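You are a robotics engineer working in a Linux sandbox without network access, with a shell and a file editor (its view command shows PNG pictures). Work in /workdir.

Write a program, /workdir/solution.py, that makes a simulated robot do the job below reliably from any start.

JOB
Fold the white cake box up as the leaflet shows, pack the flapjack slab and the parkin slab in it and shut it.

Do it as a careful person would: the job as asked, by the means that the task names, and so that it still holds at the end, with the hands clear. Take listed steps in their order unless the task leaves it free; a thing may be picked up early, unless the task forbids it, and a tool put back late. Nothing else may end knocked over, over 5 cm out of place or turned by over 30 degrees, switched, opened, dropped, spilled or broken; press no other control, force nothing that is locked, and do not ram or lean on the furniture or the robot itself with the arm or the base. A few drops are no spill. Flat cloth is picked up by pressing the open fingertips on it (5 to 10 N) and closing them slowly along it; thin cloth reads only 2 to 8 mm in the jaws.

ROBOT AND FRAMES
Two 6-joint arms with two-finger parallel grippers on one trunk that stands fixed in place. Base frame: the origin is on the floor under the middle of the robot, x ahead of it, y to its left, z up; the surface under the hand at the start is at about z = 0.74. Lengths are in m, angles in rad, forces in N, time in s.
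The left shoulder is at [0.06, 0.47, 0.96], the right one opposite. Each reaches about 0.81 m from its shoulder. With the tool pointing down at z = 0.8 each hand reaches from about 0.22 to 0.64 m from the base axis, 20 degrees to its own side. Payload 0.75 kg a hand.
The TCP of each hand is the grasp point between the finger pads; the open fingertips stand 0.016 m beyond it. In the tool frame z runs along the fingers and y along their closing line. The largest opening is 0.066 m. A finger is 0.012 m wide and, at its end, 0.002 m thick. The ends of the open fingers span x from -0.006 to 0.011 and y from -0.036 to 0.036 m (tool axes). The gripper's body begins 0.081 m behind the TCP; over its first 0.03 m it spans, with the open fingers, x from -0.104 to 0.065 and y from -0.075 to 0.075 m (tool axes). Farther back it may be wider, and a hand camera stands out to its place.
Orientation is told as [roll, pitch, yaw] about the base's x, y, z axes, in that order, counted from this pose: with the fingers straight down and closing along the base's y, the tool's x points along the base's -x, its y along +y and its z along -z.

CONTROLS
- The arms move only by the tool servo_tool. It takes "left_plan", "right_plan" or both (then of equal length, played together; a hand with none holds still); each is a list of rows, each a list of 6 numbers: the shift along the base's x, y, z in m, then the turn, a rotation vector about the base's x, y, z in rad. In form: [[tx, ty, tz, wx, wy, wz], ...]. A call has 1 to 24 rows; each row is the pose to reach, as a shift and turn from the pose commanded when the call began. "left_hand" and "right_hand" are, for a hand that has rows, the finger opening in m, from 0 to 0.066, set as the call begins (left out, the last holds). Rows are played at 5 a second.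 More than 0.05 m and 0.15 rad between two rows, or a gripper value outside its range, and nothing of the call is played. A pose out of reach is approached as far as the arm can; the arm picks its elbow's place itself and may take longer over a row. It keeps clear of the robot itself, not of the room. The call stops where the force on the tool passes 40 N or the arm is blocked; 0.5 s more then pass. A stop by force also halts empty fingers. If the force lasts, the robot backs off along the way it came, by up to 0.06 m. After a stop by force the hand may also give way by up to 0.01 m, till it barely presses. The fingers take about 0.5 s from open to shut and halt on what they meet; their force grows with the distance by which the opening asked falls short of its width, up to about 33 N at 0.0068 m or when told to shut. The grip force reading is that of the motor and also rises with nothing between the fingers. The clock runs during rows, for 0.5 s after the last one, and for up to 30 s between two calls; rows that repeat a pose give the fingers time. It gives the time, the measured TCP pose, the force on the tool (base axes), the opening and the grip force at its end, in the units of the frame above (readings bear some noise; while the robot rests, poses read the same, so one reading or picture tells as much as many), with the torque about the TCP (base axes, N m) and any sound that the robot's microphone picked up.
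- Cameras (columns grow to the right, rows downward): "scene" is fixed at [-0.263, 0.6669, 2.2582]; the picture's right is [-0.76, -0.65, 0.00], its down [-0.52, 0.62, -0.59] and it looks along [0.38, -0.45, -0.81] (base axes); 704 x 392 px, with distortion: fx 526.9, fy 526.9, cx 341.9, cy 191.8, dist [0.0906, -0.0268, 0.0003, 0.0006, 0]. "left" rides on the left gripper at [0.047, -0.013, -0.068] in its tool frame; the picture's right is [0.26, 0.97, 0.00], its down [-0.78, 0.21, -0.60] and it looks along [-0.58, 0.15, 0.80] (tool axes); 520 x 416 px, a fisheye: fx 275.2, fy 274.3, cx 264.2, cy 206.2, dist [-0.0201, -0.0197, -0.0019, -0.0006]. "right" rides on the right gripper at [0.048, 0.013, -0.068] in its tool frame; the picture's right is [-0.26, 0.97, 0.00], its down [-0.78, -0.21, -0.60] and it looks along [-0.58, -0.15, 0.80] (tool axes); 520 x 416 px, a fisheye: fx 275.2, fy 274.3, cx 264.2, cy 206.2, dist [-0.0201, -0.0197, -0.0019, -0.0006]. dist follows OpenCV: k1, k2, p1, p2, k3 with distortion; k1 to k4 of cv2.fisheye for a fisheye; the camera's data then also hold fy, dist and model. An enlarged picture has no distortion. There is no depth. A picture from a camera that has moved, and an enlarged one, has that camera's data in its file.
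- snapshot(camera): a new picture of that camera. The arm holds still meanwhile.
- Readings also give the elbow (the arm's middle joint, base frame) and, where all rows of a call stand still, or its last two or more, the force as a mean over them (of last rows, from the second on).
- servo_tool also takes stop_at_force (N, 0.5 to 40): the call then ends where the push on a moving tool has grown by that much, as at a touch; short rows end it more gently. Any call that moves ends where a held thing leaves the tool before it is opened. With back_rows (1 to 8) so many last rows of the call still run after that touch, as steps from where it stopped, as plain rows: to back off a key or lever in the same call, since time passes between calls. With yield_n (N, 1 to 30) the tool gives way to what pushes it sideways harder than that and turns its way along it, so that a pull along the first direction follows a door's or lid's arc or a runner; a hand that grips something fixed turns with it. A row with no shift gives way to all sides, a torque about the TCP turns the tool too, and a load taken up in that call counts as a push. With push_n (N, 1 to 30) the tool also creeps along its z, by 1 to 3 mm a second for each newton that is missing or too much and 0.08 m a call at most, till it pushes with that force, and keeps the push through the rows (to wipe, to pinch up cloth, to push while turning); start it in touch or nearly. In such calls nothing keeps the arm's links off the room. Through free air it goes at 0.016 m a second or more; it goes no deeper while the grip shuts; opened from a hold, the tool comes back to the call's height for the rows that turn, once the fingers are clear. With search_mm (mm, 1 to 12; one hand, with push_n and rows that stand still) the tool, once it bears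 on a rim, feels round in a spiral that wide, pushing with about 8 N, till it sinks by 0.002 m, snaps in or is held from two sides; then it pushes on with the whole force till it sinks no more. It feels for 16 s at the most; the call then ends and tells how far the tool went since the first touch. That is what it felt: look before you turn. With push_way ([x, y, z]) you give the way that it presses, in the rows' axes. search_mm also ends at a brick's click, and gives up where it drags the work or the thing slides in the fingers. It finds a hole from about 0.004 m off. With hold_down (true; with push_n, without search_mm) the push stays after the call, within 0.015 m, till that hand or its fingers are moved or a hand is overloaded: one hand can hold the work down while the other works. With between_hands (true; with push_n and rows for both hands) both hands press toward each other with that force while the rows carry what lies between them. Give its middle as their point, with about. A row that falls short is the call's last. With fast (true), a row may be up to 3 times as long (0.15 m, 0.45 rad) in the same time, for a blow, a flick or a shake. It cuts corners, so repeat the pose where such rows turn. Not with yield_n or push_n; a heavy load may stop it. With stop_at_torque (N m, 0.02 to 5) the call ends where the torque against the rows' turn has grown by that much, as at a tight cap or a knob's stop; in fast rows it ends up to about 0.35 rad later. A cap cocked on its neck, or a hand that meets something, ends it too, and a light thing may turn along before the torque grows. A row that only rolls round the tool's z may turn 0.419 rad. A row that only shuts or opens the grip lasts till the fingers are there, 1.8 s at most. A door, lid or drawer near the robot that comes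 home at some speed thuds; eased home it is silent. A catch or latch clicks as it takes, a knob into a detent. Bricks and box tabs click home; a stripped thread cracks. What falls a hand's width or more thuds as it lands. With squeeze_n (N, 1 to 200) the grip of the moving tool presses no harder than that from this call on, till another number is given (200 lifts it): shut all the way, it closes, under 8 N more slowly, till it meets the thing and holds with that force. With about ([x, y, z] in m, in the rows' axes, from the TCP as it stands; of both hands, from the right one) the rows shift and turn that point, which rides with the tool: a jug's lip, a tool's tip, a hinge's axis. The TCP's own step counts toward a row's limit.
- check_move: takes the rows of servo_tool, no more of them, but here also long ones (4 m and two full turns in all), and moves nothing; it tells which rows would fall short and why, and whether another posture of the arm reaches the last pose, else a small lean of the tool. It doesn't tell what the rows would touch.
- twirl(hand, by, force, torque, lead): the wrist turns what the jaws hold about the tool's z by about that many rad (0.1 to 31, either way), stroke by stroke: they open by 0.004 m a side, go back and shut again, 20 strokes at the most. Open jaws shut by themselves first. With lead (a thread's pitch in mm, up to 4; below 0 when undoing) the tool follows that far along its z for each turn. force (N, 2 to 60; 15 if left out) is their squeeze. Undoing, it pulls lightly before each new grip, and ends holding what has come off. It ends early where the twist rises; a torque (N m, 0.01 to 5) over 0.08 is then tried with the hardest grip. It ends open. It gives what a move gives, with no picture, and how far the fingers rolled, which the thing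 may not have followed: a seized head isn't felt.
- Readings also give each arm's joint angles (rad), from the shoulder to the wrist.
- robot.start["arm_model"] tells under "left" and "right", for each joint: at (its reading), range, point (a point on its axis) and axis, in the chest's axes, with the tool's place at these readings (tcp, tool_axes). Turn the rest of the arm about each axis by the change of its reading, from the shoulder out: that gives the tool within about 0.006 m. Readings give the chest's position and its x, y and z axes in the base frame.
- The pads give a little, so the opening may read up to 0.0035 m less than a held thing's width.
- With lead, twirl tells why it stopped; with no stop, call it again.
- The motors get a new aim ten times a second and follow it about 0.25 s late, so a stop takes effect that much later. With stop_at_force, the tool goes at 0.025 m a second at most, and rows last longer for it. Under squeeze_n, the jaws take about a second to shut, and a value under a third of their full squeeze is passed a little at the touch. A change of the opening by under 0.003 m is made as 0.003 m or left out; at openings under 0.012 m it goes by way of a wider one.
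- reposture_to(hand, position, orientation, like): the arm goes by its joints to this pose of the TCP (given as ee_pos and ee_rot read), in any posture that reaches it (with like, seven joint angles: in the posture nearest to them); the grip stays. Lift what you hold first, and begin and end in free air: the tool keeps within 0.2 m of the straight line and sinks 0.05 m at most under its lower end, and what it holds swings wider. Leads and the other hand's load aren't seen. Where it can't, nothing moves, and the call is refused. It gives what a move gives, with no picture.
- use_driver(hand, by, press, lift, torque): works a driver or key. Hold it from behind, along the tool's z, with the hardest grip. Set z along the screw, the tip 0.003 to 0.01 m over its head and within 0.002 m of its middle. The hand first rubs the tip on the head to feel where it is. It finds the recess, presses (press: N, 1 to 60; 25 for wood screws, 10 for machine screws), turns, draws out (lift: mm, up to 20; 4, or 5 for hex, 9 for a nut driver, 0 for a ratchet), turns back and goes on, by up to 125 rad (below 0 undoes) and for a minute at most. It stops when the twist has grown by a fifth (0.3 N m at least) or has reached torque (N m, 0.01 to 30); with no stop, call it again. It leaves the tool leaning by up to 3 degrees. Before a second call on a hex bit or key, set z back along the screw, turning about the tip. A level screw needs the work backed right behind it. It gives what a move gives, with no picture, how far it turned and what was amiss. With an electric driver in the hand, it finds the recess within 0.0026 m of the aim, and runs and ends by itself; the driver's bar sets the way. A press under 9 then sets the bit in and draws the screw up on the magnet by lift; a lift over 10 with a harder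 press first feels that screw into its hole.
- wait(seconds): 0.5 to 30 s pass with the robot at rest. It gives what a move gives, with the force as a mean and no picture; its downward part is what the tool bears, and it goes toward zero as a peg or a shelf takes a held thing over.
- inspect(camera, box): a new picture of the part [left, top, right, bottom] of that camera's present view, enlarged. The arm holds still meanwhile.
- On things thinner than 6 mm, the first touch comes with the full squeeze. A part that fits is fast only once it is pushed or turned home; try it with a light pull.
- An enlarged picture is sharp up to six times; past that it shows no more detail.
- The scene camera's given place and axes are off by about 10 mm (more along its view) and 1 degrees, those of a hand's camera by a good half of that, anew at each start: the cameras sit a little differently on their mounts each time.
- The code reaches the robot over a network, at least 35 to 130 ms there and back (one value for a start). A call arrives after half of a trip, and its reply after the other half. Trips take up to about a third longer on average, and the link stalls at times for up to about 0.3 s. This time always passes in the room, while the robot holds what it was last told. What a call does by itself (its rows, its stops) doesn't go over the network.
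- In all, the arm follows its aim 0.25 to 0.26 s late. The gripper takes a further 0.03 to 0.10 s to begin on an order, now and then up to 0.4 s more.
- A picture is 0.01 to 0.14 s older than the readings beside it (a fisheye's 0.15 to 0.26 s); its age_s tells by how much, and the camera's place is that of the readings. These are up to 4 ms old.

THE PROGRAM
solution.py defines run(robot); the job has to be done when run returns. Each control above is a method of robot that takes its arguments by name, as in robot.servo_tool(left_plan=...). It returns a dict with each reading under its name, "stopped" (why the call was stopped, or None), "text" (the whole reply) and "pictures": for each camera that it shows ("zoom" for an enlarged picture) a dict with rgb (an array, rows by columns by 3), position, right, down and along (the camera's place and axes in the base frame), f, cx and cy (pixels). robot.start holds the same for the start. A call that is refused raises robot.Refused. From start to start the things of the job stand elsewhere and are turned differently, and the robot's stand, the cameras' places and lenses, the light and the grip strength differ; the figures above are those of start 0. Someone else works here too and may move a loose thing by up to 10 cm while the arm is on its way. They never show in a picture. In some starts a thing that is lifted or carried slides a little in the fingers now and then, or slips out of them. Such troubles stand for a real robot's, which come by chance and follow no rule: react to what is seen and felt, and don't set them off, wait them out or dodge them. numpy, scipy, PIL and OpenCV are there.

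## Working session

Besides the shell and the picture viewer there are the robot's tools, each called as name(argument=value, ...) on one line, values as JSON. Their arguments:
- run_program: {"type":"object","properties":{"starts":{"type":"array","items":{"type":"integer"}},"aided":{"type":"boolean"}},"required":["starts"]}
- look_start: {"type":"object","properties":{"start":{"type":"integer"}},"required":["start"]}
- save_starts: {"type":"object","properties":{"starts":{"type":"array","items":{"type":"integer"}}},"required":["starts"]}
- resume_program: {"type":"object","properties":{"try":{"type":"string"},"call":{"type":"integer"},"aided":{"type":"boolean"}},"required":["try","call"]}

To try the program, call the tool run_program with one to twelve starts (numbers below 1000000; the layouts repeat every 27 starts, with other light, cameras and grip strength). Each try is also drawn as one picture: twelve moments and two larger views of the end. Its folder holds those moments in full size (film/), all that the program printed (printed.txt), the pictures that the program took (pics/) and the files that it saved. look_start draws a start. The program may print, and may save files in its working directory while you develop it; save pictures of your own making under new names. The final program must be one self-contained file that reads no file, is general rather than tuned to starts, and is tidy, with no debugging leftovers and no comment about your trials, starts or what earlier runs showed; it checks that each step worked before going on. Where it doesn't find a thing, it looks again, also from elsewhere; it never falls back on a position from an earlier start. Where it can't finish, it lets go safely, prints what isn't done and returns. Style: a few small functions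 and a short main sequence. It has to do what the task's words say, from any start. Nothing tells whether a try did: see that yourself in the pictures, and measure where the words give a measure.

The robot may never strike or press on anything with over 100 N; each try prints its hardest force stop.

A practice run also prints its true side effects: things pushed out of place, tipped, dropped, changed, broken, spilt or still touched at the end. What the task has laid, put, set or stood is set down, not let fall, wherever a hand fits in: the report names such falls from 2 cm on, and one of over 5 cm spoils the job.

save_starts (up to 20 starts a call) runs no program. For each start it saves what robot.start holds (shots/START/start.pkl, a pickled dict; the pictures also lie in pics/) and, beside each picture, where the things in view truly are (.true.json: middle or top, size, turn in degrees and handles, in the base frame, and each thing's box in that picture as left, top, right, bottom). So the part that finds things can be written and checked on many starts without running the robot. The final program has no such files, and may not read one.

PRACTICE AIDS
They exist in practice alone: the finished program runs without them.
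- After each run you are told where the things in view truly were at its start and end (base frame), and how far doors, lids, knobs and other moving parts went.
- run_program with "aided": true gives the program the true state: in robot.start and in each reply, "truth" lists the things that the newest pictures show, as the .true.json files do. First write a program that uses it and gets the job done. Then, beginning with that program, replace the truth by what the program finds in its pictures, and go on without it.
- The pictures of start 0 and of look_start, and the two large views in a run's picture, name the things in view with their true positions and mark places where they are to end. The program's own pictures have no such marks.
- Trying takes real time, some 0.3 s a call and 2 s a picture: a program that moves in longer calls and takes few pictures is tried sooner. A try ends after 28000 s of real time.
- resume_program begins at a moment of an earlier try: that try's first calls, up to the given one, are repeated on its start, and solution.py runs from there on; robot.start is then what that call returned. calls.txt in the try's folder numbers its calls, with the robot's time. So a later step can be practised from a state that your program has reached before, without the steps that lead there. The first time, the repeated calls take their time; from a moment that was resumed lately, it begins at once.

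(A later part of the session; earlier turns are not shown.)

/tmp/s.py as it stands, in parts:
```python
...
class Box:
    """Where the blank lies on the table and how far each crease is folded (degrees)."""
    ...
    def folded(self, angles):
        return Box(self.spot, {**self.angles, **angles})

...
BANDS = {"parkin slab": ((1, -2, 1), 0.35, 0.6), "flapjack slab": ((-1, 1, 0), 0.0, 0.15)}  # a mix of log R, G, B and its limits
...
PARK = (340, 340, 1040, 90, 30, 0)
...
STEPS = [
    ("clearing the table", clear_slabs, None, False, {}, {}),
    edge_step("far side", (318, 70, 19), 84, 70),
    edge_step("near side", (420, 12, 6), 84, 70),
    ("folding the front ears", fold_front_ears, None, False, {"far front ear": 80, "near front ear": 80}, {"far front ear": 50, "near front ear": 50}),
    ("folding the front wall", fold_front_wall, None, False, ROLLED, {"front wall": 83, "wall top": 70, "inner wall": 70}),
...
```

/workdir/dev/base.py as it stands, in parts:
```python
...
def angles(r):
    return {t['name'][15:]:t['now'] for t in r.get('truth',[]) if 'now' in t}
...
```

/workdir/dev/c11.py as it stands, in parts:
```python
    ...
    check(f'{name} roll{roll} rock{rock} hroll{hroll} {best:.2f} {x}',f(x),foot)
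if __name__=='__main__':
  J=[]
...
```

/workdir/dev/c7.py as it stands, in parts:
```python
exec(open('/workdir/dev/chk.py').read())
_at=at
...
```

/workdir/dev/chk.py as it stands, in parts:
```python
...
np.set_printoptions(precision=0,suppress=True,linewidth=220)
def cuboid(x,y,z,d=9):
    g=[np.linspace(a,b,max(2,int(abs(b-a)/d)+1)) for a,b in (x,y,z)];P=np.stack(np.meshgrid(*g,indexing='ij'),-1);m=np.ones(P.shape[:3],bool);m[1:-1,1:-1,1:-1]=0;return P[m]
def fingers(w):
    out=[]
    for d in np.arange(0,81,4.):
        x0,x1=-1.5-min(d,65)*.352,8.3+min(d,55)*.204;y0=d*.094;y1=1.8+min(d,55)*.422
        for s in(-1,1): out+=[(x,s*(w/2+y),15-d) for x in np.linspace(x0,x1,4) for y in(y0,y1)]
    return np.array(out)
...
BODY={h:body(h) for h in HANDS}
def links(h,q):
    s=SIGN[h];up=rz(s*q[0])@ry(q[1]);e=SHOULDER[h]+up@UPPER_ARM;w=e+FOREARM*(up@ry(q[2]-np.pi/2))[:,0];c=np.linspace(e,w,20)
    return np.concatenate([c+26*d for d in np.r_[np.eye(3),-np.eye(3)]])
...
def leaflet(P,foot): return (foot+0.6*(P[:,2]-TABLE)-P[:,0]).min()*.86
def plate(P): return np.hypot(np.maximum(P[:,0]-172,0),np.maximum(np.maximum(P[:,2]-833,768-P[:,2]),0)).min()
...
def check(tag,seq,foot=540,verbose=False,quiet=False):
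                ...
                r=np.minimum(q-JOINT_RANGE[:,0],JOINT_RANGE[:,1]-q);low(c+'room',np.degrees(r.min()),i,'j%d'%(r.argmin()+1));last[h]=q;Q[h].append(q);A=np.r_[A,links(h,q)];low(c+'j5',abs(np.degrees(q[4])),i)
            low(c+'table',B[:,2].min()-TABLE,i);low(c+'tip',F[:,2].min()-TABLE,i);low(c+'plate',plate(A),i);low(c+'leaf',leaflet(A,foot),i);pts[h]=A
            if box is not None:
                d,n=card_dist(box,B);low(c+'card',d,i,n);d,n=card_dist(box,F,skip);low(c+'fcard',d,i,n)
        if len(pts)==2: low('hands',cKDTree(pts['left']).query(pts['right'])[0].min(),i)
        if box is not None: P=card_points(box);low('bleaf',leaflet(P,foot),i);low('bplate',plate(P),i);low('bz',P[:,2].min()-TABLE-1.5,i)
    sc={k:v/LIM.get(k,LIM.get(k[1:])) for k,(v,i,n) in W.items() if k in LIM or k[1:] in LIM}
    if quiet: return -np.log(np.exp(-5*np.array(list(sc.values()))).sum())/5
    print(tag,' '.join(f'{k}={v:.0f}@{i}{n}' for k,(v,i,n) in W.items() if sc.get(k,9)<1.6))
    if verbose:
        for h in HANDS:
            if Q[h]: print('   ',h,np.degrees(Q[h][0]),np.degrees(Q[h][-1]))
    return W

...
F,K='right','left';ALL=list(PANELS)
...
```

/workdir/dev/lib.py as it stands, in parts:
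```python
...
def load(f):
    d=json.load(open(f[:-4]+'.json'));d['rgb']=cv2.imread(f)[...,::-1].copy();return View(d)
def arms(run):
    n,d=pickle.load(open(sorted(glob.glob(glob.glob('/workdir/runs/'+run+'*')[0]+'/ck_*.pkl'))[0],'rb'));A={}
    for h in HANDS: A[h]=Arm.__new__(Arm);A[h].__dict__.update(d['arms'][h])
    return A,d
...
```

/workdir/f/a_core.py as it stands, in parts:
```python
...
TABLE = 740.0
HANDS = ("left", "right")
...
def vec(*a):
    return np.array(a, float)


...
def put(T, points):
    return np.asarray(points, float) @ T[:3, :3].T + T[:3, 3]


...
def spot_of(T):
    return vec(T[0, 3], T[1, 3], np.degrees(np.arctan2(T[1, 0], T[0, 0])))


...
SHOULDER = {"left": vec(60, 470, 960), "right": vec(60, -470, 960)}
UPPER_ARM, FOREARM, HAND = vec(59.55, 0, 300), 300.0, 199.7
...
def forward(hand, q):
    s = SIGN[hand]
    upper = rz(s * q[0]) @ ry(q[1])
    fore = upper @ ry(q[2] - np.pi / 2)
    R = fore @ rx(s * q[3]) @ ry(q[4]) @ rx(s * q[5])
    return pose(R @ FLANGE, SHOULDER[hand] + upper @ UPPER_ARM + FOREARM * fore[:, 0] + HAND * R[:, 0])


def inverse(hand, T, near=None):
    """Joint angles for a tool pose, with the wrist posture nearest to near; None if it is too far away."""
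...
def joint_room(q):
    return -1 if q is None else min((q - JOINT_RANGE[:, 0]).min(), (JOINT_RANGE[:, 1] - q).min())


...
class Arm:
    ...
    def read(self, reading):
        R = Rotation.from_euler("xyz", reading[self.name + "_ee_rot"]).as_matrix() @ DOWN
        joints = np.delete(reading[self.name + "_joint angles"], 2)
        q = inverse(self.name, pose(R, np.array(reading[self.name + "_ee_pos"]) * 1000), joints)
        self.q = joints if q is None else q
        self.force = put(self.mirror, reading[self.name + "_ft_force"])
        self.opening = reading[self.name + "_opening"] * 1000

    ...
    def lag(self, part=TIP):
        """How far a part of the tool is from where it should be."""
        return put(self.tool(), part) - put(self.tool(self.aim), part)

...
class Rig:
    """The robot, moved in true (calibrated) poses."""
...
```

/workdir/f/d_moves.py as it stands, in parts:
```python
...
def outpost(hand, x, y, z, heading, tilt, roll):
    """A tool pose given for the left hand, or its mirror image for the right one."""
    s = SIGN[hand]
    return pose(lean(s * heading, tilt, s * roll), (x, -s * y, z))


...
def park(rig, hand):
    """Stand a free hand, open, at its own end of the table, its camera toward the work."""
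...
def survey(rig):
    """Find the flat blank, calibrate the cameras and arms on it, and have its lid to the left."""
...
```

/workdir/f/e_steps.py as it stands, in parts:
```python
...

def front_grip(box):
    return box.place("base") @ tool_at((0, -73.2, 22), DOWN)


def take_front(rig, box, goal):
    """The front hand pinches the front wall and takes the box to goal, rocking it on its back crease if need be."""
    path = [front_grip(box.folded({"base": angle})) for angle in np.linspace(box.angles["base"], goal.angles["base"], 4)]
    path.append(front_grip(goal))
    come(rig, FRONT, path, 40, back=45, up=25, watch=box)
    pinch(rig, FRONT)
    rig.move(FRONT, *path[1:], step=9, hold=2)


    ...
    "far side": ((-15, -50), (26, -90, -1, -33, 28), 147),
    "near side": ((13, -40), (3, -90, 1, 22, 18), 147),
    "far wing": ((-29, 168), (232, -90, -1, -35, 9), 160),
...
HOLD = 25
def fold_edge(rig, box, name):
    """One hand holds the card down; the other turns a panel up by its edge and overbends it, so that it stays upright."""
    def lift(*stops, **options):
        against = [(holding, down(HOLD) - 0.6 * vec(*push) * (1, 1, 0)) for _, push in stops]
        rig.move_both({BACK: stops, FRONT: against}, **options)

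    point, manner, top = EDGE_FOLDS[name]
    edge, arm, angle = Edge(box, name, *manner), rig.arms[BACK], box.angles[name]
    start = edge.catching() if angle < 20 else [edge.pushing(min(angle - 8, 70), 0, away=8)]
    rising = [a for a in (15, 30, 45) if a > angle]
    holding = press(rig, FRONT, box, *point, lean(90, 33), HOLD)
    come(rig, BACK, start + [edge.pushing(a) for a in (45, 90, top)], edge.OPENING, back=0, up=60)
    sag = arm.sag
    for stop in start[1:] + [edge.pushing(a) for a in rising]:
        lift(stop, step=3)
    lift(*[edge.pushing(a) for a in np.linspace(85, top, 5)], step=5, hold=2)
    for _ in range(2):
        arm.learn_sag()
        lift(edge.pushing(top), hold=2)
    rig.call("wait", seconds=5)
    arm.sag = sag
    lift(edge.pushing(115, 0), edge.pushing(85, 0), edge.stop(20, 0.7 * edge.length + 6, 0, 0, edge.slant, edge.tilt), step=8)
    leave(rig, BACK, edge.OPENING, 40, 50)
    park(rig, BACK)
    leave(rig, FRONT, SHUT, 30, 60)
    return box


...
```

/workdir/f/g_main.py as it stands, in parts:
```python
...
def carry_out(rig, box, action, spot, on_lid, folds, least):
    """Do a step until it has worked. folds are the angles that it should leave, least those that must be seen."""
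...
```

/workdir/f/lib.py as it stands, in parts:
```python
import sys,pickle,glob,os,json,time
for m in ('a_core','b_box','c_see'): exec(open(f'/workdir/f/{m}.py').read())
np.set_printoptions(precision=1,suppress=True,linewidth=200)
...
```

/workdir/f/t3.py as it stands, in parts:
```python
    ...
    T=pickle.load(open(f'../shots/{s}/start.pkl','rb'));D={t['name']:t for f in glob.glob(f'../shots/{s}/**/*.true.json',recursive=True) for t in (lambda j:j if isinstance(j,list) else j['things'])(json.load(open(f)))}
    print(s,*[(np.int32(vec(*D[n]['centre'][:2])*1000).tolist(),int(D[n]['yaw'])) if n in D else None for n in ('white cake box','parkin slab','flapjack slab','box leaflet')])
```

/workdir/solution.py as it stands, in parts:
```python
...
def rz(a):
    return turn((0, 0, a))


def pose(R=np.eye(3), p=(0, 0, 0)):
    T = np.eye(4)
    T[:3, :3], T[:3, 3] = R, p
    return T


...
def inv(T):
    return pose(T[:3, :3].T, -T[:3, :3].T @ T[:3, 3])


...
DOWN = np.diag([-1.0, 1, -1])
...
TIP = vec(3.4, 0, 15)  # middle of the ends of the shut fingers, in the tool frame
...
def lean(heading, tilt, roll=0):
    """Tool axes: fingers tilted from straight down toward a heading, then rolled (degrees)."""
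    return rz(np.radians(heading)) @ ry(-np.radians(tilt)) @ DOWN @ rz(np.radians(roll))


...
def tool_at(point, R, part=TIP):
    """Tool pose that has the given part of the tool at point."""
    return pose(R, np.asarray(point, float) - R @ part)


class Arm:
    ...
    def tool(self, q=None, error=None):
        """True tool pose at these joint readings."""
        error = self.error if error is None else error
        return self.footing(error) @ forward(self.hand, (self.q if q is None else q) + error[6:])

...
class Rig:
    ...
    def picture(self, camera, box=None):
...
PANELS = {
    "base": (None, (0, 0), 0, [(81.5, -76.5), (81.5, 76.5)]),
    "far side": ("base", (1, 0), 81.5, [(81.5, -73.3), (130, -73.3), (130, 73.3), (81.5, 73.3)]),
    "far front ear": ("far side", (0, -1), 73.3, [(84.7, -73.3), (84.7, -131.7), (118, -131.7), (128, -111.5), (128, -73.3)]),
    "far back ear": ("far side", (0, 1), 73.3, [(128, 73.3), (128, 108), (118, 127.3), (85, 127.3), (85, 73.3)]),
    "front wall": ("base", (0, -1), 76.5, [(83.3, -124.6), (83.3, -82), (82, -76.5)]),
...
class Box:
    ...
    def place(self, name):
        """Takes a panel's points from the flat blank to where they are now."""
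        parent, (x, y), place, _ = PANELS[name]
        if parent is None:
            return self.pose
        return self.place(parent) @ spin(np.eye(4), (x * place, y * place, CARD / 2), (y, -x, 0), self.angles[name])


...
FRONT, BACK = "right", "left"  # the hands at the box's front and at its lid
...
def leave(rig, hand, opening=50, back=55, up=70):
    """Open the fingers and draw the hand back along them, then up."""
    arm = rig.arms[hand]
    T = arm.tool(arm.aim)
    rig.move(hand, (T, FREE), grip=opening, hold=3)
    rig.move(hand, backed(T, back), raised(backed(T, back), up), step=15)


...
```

```bash
cd /workdir/f; cat > dry.py <<'E'
import sys,glob,json,pickle
for m in ('a_core','b_box','c_see','d_moves','e_steps','g_main'): exec(open(f'/workdir/f/{m}.py').read())
from scipy.spatial import cKDTree
np.set_printoptions(precision=0,suppress=True,linewidth=220)
_s=open('/workdir/dev/chk.py').read();exec(_s[_s.index('def cuboid'):_s.index('LIM=')])
LIM=dict(reach=22,room=8,j5=12,table=12,plate=25,leaf=20,hands=25,card=8)
REC=[];NOW=['',None]
def _play(s,tracks,grips=None,rest=False,**o):
    for h,g in (grips or {}).items(): s.arms[h].opening=g if g else s.arms[h].opening*0+3
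    for k in range(min(map(len,tracks.values()))):
        for h,t in tracks.items(): a=s.arms[h];a.q=a.aim=t[k][:6];a.push=t[k][6:]
        REC.append((NOW[0],NOW[1],{h:(a.q,a.opening) for h,a in s.arms.items()},list(tracks)))
Rig.play=_play
def _rj(s,h,q): s.arms[h].q=s.arms[h].aim=q
Rig.rejoint=_rj;Rig.picture=lambda s,h:None;Rig.call=lambda s,*a,**k:None
search=lambda b,*a,**k:b
def look(rig,g,p=()):
    for h in HANDS: park(rig,h)
    NOW[1]=g[0] if not(len(g)>1 and g[0].angles['base']>15 and LAST[0] is False) else g[1];return NOW[1]
LAST=[None];_cb=carry_box
def carry_box(rig,box,spot,on_lid): LAST[0]=on_lid;NOW[1]=None;return _cb(rig,box,spot,on_lid)
SL={};_ms=move_slab
sight_slabs=lambda rig,names:dict(SL)
def find_slab(v,name,*a): return 1,SL[name].copy()
def move_slab(rig,hand,name,spot,goal,*a):
    global shut
    k=shut;shut=lambda *a:49;_ms(rig,hand,name,spot,goal,*a);shut=k;SL[name]=spot_of(goal)
class Fake:
    class Refused(Exception): pass
def report(foot=535,lim=LIM):
    W={}
    for i,(tag,box,S,moving) in enumerate(REC):
        w=W.setdefault(tag,{});pts={}
        def low(k,v):
            if k not in w or v<w[k][0]: w[k]=(v,i)
        for h,(q,o) in S.items():
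            T=forward(h,q);c=h[0].upper();B=put(T,BODY[h]);A=pts[h]=np.r_[B,put(T,fingers(o)),links(h,q)]
            if h not in moving: continue
            low(c+'reach',590-np.linalg.norm(put(T,(0,0,-HAND))-SHOULDER[h]));low(c+'room',np.degrees(joint_room(q)));low(c+'j5',abs(np.degrees(q[4])))
            low(c+'table',B[:,2].min()-TABLE);low(c+'plate',plate(A));P=A[(abs(A[:,1])<380)&(A[:,2]<1010)]
            if len(P) and 'clear' not in tag: low(c+'leaf',leaflet(P,foot))
        if i%2==0: low('hands',cKDTree(pts['left']).query(pts['right'])[0].min())
    return {t:' '.join(f'{k}={v:.0f}@{i}' for k,(v,i) in w.items() if v<lim.get(k,lim.get(k[1:]))) for t,w in W.items()}
def layout(s):
    D={}
    for f in glob.glob(f'/workdir/shots/{s}/**/*.true.json',recursive=True):
        j=json.load(open(f))
        for t in (j if isinstance(j,list) else j['things']):
            if 'centre' in t: D[t['name']]=vec(t['centre'][0]*1000,t['centre'][1]*1000,t['yaw'])
    b=D['white cake box'];m=abs(b[2])>90
    f=lambda p:vec(p[0],-p[1],(180-p[2]+180)%360-180) if m else p
    return f(b),{n:f(D[n]) for n in BANDS}
def dry(s,steps):
    REC.clear();F=Fake();F.start=pickle.load(open('/workdir/shots/11/start.pkl','rb'));rig=Rig(F);b,sl=layout(s);SL.update(sl);box=Box(b);LAST[0]=None
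    for h in HANDS: rig.arms[h].force=np.zeros(3);_rj(rig,h,inverse(h,outpost(h,*PARK)))
    for what,*st in steps:
        NOW[0]=what
        try: box=carry_out(rig,box,*st)
        except Failed as e: print(s,what,'FAILED',e);break
    return report()
_lg=let_go
def let_go(rig):
    import traceback;print(traceback.format_exc().replace('File "<string>", ','')[-420:]);raise SystemExit
if __name__=='__main__':
    for t,r in dry(11,STEPS).items(): print(t,':',r)
    print(len(REC))
    for s in range(27):
        try: r=dry(s,[STEPS[0],('slide',lambda r,b:b,*STEPS[1][2:4],{},{})]);print(s,'|'.join(r.values()),end='; ')
        except SystemExit: print(s,'fail')
E
python3 dry.py
```

```text
Traceback (most recent call last):
  File "/workdir/f/dry.py", line 65, in <module>
    for t,r in dry(11,STEPS).items(): print(t,':',r)
               ~~~^^^^^^^^^^
  File "/workdir/f/dry.py", line 54, in dry
    REC.clear();F=Fake();F.start=pickle.load(open('/workdir/shots/11/start.pkl','rb'));rig=Rig(F);b,sl=layout(s);SL.update(sl);box=Box(b);LAST[0]=None
                                                                                                       ~~~~~~^^^
  File "/workdir/f/dry.py", line 49, in layout
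    if 'centre' in t: D[t['name']]=vec(t['centre'][0]*1000,t['centre'][1]*1000,t['yaw'])
                                                                               ~^^^^^^^
KeyError: 'yaw'
```

```bash
cd /workdir/f; sed -i "s/if 'centre' in t: D/if 'yaw' in t: D/" dry.py; python3 dry.py
```

```text
Traceback (most recent call last):
  File "/workdir/f/dry.py", line 65, in <module>
    for t,r in dry(11,STEPS).items(): print(t,':',r)
               ~~~^^^^^^^^^^
  File "/workdir/f/dry.py", line 54, in dry
    REC.clear();F=Fake();F.start=pickle.load(open('/workdir/shots/11/start.pkl','rb'));rig=Rig(F);b,sl=layout(s);SL.update(sl);box=Box(b);LAST[0]=None
                                                                                                       ~~~~~~^^^
  File "/workdir/f/dry.py", line 49, in layout
    if 'yaw' in t: D[t['name']]=vec(t['centre'][0]*1000,t['centre'][1]*1000,t['yaw'])
                                    ~^^^^^^^^^^
KeyError: 'centre'
```

```bash
cd /workdir/f; sed -i "s/if 'yaw' in t: D/if 'yaw' in t and 'centre' in t: D/" dry.py; python3 dry.py 2>&1 | tail -30
```

```text
clearing the table : 
folding the far side : 
folding the near side : hands=14@526
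folding the front ears : 
folding the front wall : 
folding the back ears : 
folding the back wall : 
folding the far wing : 
folding the near wing : Rreach=-7@1347 Rroom=3@1345
folding the flap : Rreach=21@1547
locking the front wall's tabs : 
packing the slabs : 
shutting the lid : 
2201
0 |; 1 |; 2 |; 3 |; 4 |; 5 |Lleaf=-20@160; 6 |; 7 |; 8 |; 9 |Rleaf=14@159; 10 |; 11 |; 12 |; 13 |Lleaf=-21@155; 14 |Rleaf=-10@176; 15 |Rleaf=9@168; 16 |; 17 |; 18 |Rleaf=-11@162; 19 |; 20 |Rleaf=2@163; 21 |; 22 |; 23 Lplate=24@20|; 24 |; 25 |; 26 |; 
```

```bash
cd /workdir/f; python3 - <<'E'
def rep(a,b):
    global s
    assert s.count(a)==1,a
    s=s.replace(a,b)
s=open('e_steps.py').read()
rep('''def front_grip(box):
    return box.place("base") @ tool_at((0, -73.2, 22), DOWN)


def take_front(rig, box, goal):''','''def front_grip(box, slant=0):
    return box.place("base") @ tool_at((0, -73.2, 22), lean(0, slant))


def take_front(rig, box, goal, slant=0):''')
rep('''front_grip(box.folded({"base": angle})) for''','''front_grip(box.folded({"base": angle}), slant) for''')
rep('path.append(front_grip(goal))','path.append(front_grip(goal, slant))')
rep('''    take_front(rig, box, goal)
    leave(rig, FRONT, 40, 45, 30)
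    return goal


# ---------------------------------------------------------------- folding the sides''','''    take_front(rig, box, goal, 18)
    leave(rig, FRONT, 40, 45, 15)
    return goal


# ---------------------------------------------------------------- folding the sides''')
rep('back=45, up=25, watch=box','back=45, up=15, watch=box')
rep('((13, -40), (3, -90','((10, -48), (6, -90');rep('lean(90, 33), HOLD','lean(90, 35), HOLD')
open('e_steps.py','w').write(s)
E
python3 dry.py | head -13
cat > z_dev.py <<'E'


import pickle,base64,traceback,sys,time
np.set_printoptions(precision=1,suppress=True,linewidth=220)
LOC={'':(0,0),'left lid wing':(-95.3,199.4),'right lid wing':(95.3,199.4),'lid':(0,196.3),'left back ear':(-105.4,100.3),'right back ear':(105.4,100.3),'back wall':(0,100.8),'lid flap':(0,287.2),'right front ear':(105.5,-102.3),'left front ear':(-105.5,-102.3),'front wall':(0,-100.8),'left side':(-105.7,0),'right side':(105.7,0),'wall top':(0,-128.1),'inner wall':(0,-155.1)}
NAMES={'far side':'right side','near side':'left side','far front ear':'right front ear','near front ear':'left front ear','far back ear':'right back ear','near back ear':'left back ear','far wing':'right lid wing','near wing':'left lid wing','flap':'lid flap','base':''}
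SHORT={n:''.join(w[0] for w in n.split()).upper() if ' ' in n else n for n in PANELS};SHORT.update({'front wall':'front','back wall':'back','wall top':'top','inner wall':'inner'})
class D: n=0;t=0;log=open('log.txt','w');seen={};true=None;gauge=np.eye(4);mirrored=False;calls=[];rig=None
def say(*a): print(D.n,*a,file=D.log);D.log.flush()
class Spy:
    def __init__(s,robot): s.robot=robot;s.start=robot.start;s.Refused=robot.Refused
    def __getattr__(s,name):
        def f(**k):
            D.n+=1
            try: r=getattr(s.robot,name)(**k)
            except s.Refused as e: say('  REFUSED',name,str(e)[:70]);raise
            D.t=r.get('time',D.t);who=[f.name for f in traceback.extract_stack()[-9:-1] if f.name not in ('call','play','move','move_both','f','<lambda>','run','carry_out','wrapped_')]
            D.calls.append((D.n,name,who,{a:b for a,b in k.items() if 'plan' not in a},{a:b for a,b in r.items() if a not in('pictures','text')}))
            if name in('snapshot','inspect'):
                for t in r.get('truth',[]): D.seen[t['name']]=(D.n,t)
            elif name=='servo_tool':
                extra=[l[:160] for l in r['text'].split('\n') if not l.startswith(('time','left_','right_','chest','left joints','right joints','stops so far'))]
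                if extra: say('  NOTE',who[-2:],extra)
            return r
        return f
def true_box(since):
    """true state in the program's world"""
    T={k[15:]:t for k,(n,t) in D.seen.items() if n>since and k.startswith('white')}
    def key(n):
        k=NAMES.get(n,n)
        return k.replace('right','X').replace('left','right').replace('X','left') if D.mirrored else k
    old=D.true.angles if D.true else dict.fromkeys(PANELS,0.)
    ang={**old,'back wall':old['back wall']+old['base'],'base':0,**{n:T[key(n)]['now'] for n in PANELS if n!='base' and 'now' in T.get(key(n),{})}};b0=Box((0,0,0),ang)
    N=[n for n in PANELS if 'centre' in T.get(key(n),{})]
    if len(N)<3: return None,[]
    A=np.array([put(b0.place(n),(*LOC[NAMES.get(n,n)],1.5)) for n in N])-(0,0,TABLE);B=np.array([T[key(n)]['centre'] for n in N])*1000*(1,-1 if D.mirrored else 1,1)
    R=Rotation.align_vectors(B-B.mean(0),A-A.mean(0))[0].as_matrix();P=pose(R,B.mean(0)-R@A.mean(0))
    tilt=-np.degrees(np.arcsin(R[2,1]));tilt*=abs(tilt)>3;yaw=spot_of(P)[2];c=put(P,(0,76.5,1.5))
    ang.update({'base':tilt,'back wall':ang['back wall']-tilt})
    D.true=Box((*(c[:2]-76.5*rz(np.radians(yaw))[:2,1]),yaw),ang);return D.true,[n for n in PANELS if 'now' in T.get(key(n),{})]+['base']
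def hook(name):
    def deco(f):
        g=globals()[name];globals()[name]=lambda *a,**k:f(g,*a,**k)
    return deco
@hook('survey')
def _(f,rig):
    b=f(rig);D.mirrored=rig.arms['left'].name!='left';t,_=true_box(0)
    if t: D.gauge=b.pose@inv(t.pose)
    say('survey',b.spot,'M'*D.mirrored,t and b.spot-t.spot);return b
@hook('track')
def _(f,*a): r=f(*a);D.found[id(r[0])]=r[1];return r
D.found={}
@hook('look')
def _(f,rig,g,panels=()):
    n=D.n;old=D.true.angles if D.true else {};b=f(rig,g,panels);t,seen=true_box(n)
    show=[k for k in PANELS if k in panels or t and abs(t.angles[k]-old.get(k,0))>2.5]
    say(' look',b.spot.round(),'%.2f'%D.found.get(id(b),0),*(['err',b.spot-spot_of(D.gauge@t.pose)] if t else []),*[f"{SHORT[k]}={b.angles[k]:.0f}"+(f"/{t.angles[k]:.0f}" if k in seen else '') for k in show]);return b
@hook('let_go')
def _(f,rig):
    e=sys.exc_info();say(' FAILED',repr(e[1])[:150],[x.name for x in traceback.extract_tb(e[2]) if x.name not in('_','<lambda>')][1:]);f(rig)
@hook('sight_slabs')
def _(f,rig,names): r=f(rig,names);say(' slabs',*[v.round() for v in r.values()]);return r
def note(rig,h,tag,box=None,part=TIP):
    a=rig.arms[h];R=box.pose[:3,:3].T if box else np.eye(3)
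    say('   ',tag,h[0],*([put(inv(box.pose)@a.tool(),part)] if box else []),'lag',R@a.lag(part),'F',R@a.force,'w %.1f'%a.opening)
def angles(rig,h,*names):
    n=D.n;rig.picture(h);keep=D.true;t,seen=true_box(n);D.true=keep
    return t and ' '.join(f'{SHORT[k]}={t.angles[k]:.1f}' for k in names if k in seen)+f' {spot_of(D.gauge@t.pose)}'
def checkpoint(rig,box,k):
    d=dict(k=k,n=D.n,box=(box.spot,box.angles),arms={h:{**a.__dict__,'clear':np.packbits(a.clear>0)} for h,a in rig.arms.items()},D=(D.gauge,D.mirrored,D.true and (D.true.spot,D.true.angles)))
    pickle.dump(d,open(f'ck_{k}.pkl','wb'))
def run(robot):
    import zlib
    rig=D.rig=Rig(Spy(robot));first=0;t0=time.time()
    try:
        if 'RESUME' in globals():
            d=pickle.loads(zlib.decompress(base64.b64decode(RESUME)));first,D.n,box=d['k'],d['n'],Box(*d['box']);D.gauge,D.mirrored,t=d['D'];D.true=t and Box(*t)
            for h,a in d['arms'].items(): rig.arms[h].__dict__.update(a);rig.arms[h].clear=np.float32(np.unpackbits(a['clear']).reshape(416,520))
        else: box=survey(rig)
        for k,(what,*step) in list(enumerate(STEPS))[first:globals().get('STOP')]:
            checkpoint(rig,box,k);say(f'== {k} {what}');box=carry_out(rig,box,*step)
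        checkpoint(rig,box,k+1);say('DONE','t=%.0f real=%.0f'%(D.t,time.time()-t0))
    except Exception as e:
        say('GAVE UP',repr(e),'' if isinstance(e,Failed) else traceback.format_exc()[-600:])
    pickle.dump(D.calls,open('calls.pkl','wb'))
E
cat > mk.py <<'E'
#!/usr/bin/env python3
# mk.py [final] [@RUN:START:K] [stop=K] [extra files]
import sys,glob,base64,pickle,os,zlib
os.chdir('/workdir/f');src=''.join(open(m+'.py').read() for m in ('a_core','b_box','c_see','d_moves','e_steps','g_main'))
if 'final' not in sys.argv: src+=open('z_dev.py').read()
for a in sys.argv[1:]:
    if a.startswith('@'):
        run,s,k=a[1:].split(':');f=glob.glob(f'/workdir/runs/{run}_start{s}/ck_{k}.pkl')[0];raw=open(f,'rb').read()
        src+=f'\nRESUME={base64.b64encode(zlib.compress(raw))!r}\n';print('resume',f.split('/')[3],pickle.loads(raw)['n'])
    elif a.startswith('stop='): src+=f'\nSTOP={a[5:]}\n'
    elif a!='final': src+=open(a+'.py').read()
open('../solution.py','w').write(src);compile(src,'s','exec')
E
chmod +x mk.py; ./mk.py
```

```text
clearing the table : 
folding the far side : 
folding the near side : hands=19@486
folding the front ears : 
folding the front wall : 
folding the back ears : 
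folding the back wall : 
folding the far wing : 
folding the near wing : 
folding the flap : 
locking the front wall's tabs : 
packing the slabs : 
shutting the lid : 
```

run_program(starts=[11,14], aided=true)

```text
start 11: the program ran to its end; ended at 695 s after 333 calls; force stops 0; side effects: none; picture: runs/053_start11/film.png
truly, at the start (base frame, m): white cake box middle [0.336, 0.004, 0.741], turned 1.0 degrees; flapjack slab middle [0.413, -0.319, 0.75], turned -60.0 degrees; white cake box inside top [0.336, 0.006, 0.743], turned 1.0 degrees; parkin slab middle [0.545, 0.309, 0.75], turned 88.0 degrees; white cake box back wall middle [0.333, 0.105, 0.741], turned to -0.0 degrees (shut 90.0, open 0.0); white cake box lid middle [0.331, 0.2, 0.741], turned to 0.0 degrees (shut 90.0, open 0.0); white cake box left back ear middle [0.228, 0.102, 0.741], turned to 0.0 degrees (shut 90.0, open 0.0); white cake box right back ear middle [0.439, 0.107, 0.741], turned to 0.0 degrees (shut 90.0, open 0.0); white cake box left lid wing middle [0.236, 0.201, 0.741], turned to 0.0 degrees (shut 90.0, open 0.0); white cake box right lid wing middle [0.427, 0.206, 0.741], turned to 0.0 degrees (shut 90.0, open 0.0); white cake box lid flap middle [0.329, 0.291, 0.741], turned to 0.0 degrees (shut 90.0, open 0.0); white cake box left side middle [0.23, 0.002, 0.741], turned to -0.0 degrees (shut 90.0, open 0.0); white cake box right side middle [0.441, 0.007, 0.741], turned to -0.0 degrees (shut 90.0, open 0.0); white cake box left front ear middle [0.232, -0.101, 0.741], turned to -0.0 degrees (shut 90.0, open 0.0); white cake box front wall middle [0.338, -0.097, 0.741], turned to -0.0 degrees (shut 90.0, open 0.0); white cake box wall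 top middle [0.338, -0.124, 0.741], turned to -0.0 degrees (shut 90.0, open 0.0)
truly, at the end (base frame, m): white cake box middle [0.369, 0.005, 0.742], turned -1.0 degrees; flapjack slab middle [0.449, -0.456, 0.75], turned 0.0 degrees; white cake box inside top [0.369, 0.007, 0.743], turned -1.0 degrees; parkin slab middle [0.447, 0.455, 0.75], turned -180.0 degrees; white cake box lid flap middle [0.371, 0.292, 0.741], turned to 0.0 degrees (shut 90.0, open 0.0); white cake box lid middle [0.371, 0.201, 0.742], turned to -0.0 degrees (shut 90.0, open 0.0); white cake box left lid wing middle [0.275, 0.205, 0.742], turned to 0.1 degrees (shut 90.0, open 0.0); white cake box right lid wing middle [0.466, 0.203, 0.742], turned to 0.1 degrees (shut 90.0, open 0.0); white cake box inner wall middle [0.367, -0.15, 0.742], turned to 1.2 degrees (shut 90.0, open 0.0); white cake box left back ear middle [0.284, 0.106, 0.765], turned to -1.0 degrees (shut 90.0, open 0.0); white cake box wall top middle [0.367, -0.123, 0.742], turned to 0.3 degrees (shut 90.0, open 0.0); white cake box back wall middle [0.37, 0.106, 0.742], turned to 0.0 degrees (shut 90.0, open 0.0); white cake box right back ear middle [0.456, 0.104, 0.765], turned to -6.1 degrees (shut 90.0, open 0.0); white cake box left front ear middle [0.311, -0.071, 0.77], turned to 84.1 degrees (shut 90.0, open 0.0); white cake box right front ear middle [0.451, -0.098, 0.766], turned to 1.7 degrees (shut 90.0, open 0.0); white cake box front wall middle [0.368, -0.096, 0.741], turned to -0.0 degrees (shut 90.0, open 0.0)
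truly, parts that move: white cake box back wall turns from 90 (shut) to 0 (open) degrees: -0 at the start, -0.2 to 0.4 on the way, 0 at the end; white cake box lid turns from 90 (shut) to 0 (open) degrees: 0 at the start, 0 to 0 on the way, -0 at the end; white cake box left back ear turns from 90 (shut) to 0 (open) degrees: 0 at the start, -4.2 to 0.1 on the way, -1 at the end; white cake box right back ear turns from 90 (shut) to 0 (open) degrees: 0 at the start, -22.7 to 0 on the way, -6.1 at the end; white cake box left lid wing turns from 90 (shut) to 0 (open) degrees: 0 at the start, 0 to 0.1 on the way, 0.1 at the end; white cake box right lid wing turns from 90 (shut) to 0 (open) degrees: 0 at the start, 0 to 0.1 on the way, 0.1 at the end; white cake box lid flap turns from 90 (shut) to 0 (open) degrees: 0 at the start, 0 to 0 on the way, 0 at the end; white cake box left side turns from 90 (shut) to 0 (open) degrees: -0 at the start, -0 to 136.5 on the way, 80.6 at the end

start 14: the program ran to its end; ended at 321 s after 169 calls; force stops 0; side effects: none; picture: runs/053_start14/film.png
truly, at the start (base frame, m): white cake box middle [0.431, 0.036, 0.741], turned 108.0 degrees; flapjack slab middle [0.528, -0.381, 0.75], turned 112.0 degrees; white cake box inside top [0.429, 0.035, 0.743], turned 108.0 degrees; parkin slab middle [0.44, 0.287, 0.75], turned -109.0 degrees; white cake box left back ear middle [0.369, -0.096, 0.741], turned to 0.0 degrees (shut 90.0, open 0.0); white cake box right side middle [0.398, 0.136, 0.741], turned to 0.0 degrees (shut 90.0, open 0.0); white cake box left lid wing middle [0.272, -0.118, 0.741], turned to 0.0 degrees (shut 90.0, open 0.0); white cake box right back ear middle [0.303, 0.104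, 0.741], turned to 0.0 degrees (shut 90.0, open 0.0); white cake box left side middle [0.465, -0.064, 0.741], turned to -0.0 degrees (shut 90.0, open 0.0); white cake box right front ear middle [0.495, 0.168, 0.741], turned to -0.0 degrees (shut 90.0, open 0.0); white cake box back wall middle [0.335, 0.004, 0.741], turned to -0.0 degrees (shut 90.0, open 0.0); white cake box lid middle [0.245, -0.026, 0.741], turned to 0.0 degrees (shut 90.0, open 0.0); white cake box front wall middle [0.527, 0.068, 0.741], turned to -0.0 degrees (shut 90.0, open 0.0); white cake box right lid wing middle [0.212, 0.063, 0.741], turned to 0.0 degrees (shut 90.0, open 0.0); white cake box left front ear middle [0.562, -0.032, 0.741], turned to -0.0 degrees (shut 90.0, open 0.0); white cake box wall top middle [0.553, 0.076, 0.741], turned to -0.0 degrees (shut 90.0, open 0.0)
truly, at the end (base frame, m): white cake box middle [0.325, -0.065, 0.742], turned 157.0 degrees; flapjack slab middle [0.455, -0.453, 0.75], turned 180.0 degrees; white cake box inside top [0.324, -0.066, 0.743], turned 157.0 degrees; parkin slab middle [0.455, 0.456, 0.75], turned 1.0 degrees; white cake box left lid wing middle [0.335, -0.286, 0.742], turned to 0.0 degrees (shut 90.0, open 0.0); white cake box lid flap middle [0.213, -0.33, 0.741], turned to 0.0 degrees (shut 90.0, open 0.0); white cake box lid middle [0.249, -0.246, 0.741], turned to 0.0 degrees (shut 90.0, open 0.0); white cake box left back ear middle [0.383, -0.198, 0.742], turned to 0.0 degrees (shut 90.0, open 0.0); white cake box back wall middle [0.286, -0.158, 0.742], turned to -0.0 degrees (shut 90.0, open 0.0); white cake box right lid wing middle [0.16, -0.212, 0.742], turned to 0.0 degrees (shut 90.0, open 0.0); white cake box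 left side middle [0.422, -0.106, 0.742], turned to 0.0 degrees (shut 90.0, open 0.0); white cake box inner wall middle [0.385, 0.078, 0.742], turned to -0.0 degrees (shut 90.0, open 0.0); white cake box right back ear middle [0.189, -0.116, 0.742], turned to 0.0 degrees (shut 90.0, open 0.0); white cake box right front ear middle [0.267, 0.07, 0.742], turned to 0.0 degrees (shut 90.0, open 0.0); white cake box wall top middle [0.374, 0.053, 0.742], turned to 0.1 degrees (shut 90.0, open 0.0); white cake box front wall middle [0.364, 0.028, 0.741], turned to 0.0 degrees (shut 90.0, open 0.0)
truly, parts that move: white cake box left back ear turns from 90 (shut) to 0 (open) degrees: 0 at the start, 0 to 0 on the way, 0 at the end; white cake box right side turns from 90 (shut) to 0 (open) degrees: 0 at the start, 0 to 0 on the way, 0 at the end; white cake box left lid wing turns from 90 (shut) to 0 (open) degrees: 0 at the start, 0 to 0 on the way, 0 at the end; white cake box right back ear turns from 90 (shut) to 0 (open) degrees: 0 at the start, 0 to 0 on the way, 0 at the end; white cake box left side turns from 90 (shut) to 0 (open) degrees: -0 at the start, -0 to -0 on the way, 0 at the end; white cake box right front ear turns from 90 (shut) to 0 (open) degrees: -0 at the start, -0 to -0 on the way, 0 at the end; white cake box back wall turns from 90 (shut) to 0 (open) degrees: -0 at the start, -0 to -0 on the way, -0 at the end; white cake box lid turns from 90 (shut) to 0 (open) degrees: 0 at the start, 0 to 0 on the way, 0 at the end
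```

```bash
cd /workdir/runs; for d in 053*; do echo $d; cat $d/log.txt | cut -c1-200; done
```

```text
053_start11
40 survey [339.7   4.7   1.1]  [ 4.1  0.6 -0.2]
40 == 0 clearing the table
46  slabs [546. 308.  88.] [ 414. -320.  120.]
88  slabs [450. 452. 178.] [ 450. -452.  178.]
90  look [340.   5.   1.] 0.96 err [0.3 0.3 0. ]
90 == 1 folding the far side
114  look [325.  66.  16.] 0.92 err [-0.7  0.3  0.1]
147  look [323.  67.  18.] 0.87 err [-0.4 -0.6  0.2] FS=89/85 FBE=0/-9
147 == 2 folding the near side
172  look [410.  19.   9.] 0.92 err [-0.6 -0.4 -0.1] FFE=0/-9
207  look [413.  20.   9.] 0.93 err [-2.6 -1.1 -0.2] NS=81
207 == 3 folding the front ears
222  FAILED Failed('the right hand has met something on its way') ['fold_front_ears', 'sweep_ear', 'come', 'reach', 'settle']
232  look [378.  17.   0.] 0.96 err [-3.7  0.7 -0.3] FFE=-6/-6 FBE=0/-6 NFE=-0/-1
267  look [373.  10.  -1.] 0.96 err [-6.3  0.9 -0.9] FFE=2/1 NFE=80/81
299  look [371.   6.  -2.] 0.96 err [-5.7  0.9 -0.9] FFE=2/1 NFE=80/82
333  look [373.   6.  -1.] 0.96 err [-5.8  0.8 -0.8] FFE=2/2 NFE=80/84
333 GAVE UP Failed('the far front ear does not stay folded') 
053_start14
40 survey [429.8 -33.6  72.1] M [-1.4  2.3  0.5]
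40 == 0 clearing the table
46  slabs [518. 384.  68.] [ 438. -292.  112.]
88  slabs [446. 452.   2.] [ 450. -452.  178.]
90  look [429. -34.  72.] 0.83 err [-0.5 -0.1  0.1]
90 == 1 folding the far side
111  look [331.  58.  31.] 0.87 err [-0.4 -0.4 -0.2]
133  look [321.  66.  23.] 0.87 err [-1.  -0.5 -0.4]
136  FAILED Failed('the box has been moved') ['fold_edge', 'press', 'come']
142  look [323.  65.  23.] 0.89 err [ 0.  -1.1 -0.2] FS=-6/0
145  FAILED Failed('the box has been moved') ['fold_edge', 'press', 'come']
151  look [322.  66.  23.] 0.88 err [-0.3 -0.5 -0.3] FS=-6/0
154  FAILED Failed('the box has been moved') ['fold_edge', 'press', 'come']
160  look [323.  66.  23.] 0.89 err [ 0.  -0.2 -0.2] FS=-4/0
163  FAILED Failed('the box has been moved') ['fold_edge', 'press', 'come']
169  look [322.  66.  23.] 0.87 err [-0.3 -0.2 -0.3] FS=-6/0
169 GAVE UP Failed('the box has been moved') 
```

```bash
cd /workdir; ls; ls f; wc -l f/*.py; ls runs | tail -8; nproc
```

```text
dev
f
pics
runs
shots
solution.py
start0
a_core.py
b_box.py
c_see.py
d_moves.py
dry.py
e_steps.py
g_main.py
lib.py
mk.py
t0.py
t1.py
t2.py
t3.py
t4.py
z_dev.py
  373 f/a_core.py
   49 f/b_box.py
  260 f/c_see.py
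  177 f/d_moves.py
   69 f/dry.py
  368 f/e_steps.py
   76 f/g_main.py
   16 f/lib.py
   12 f/mk.py
    8 f/t0.py
   16 f/t1.py
   28 f/t2.py
   13 f/t3.py
   11 f/t4.py
   85 f/z_dev.py
 1561 total
052_start14
052_start18
052_start23
052_start25
052_start5
052_start7
053_start11
053_start14
2
```

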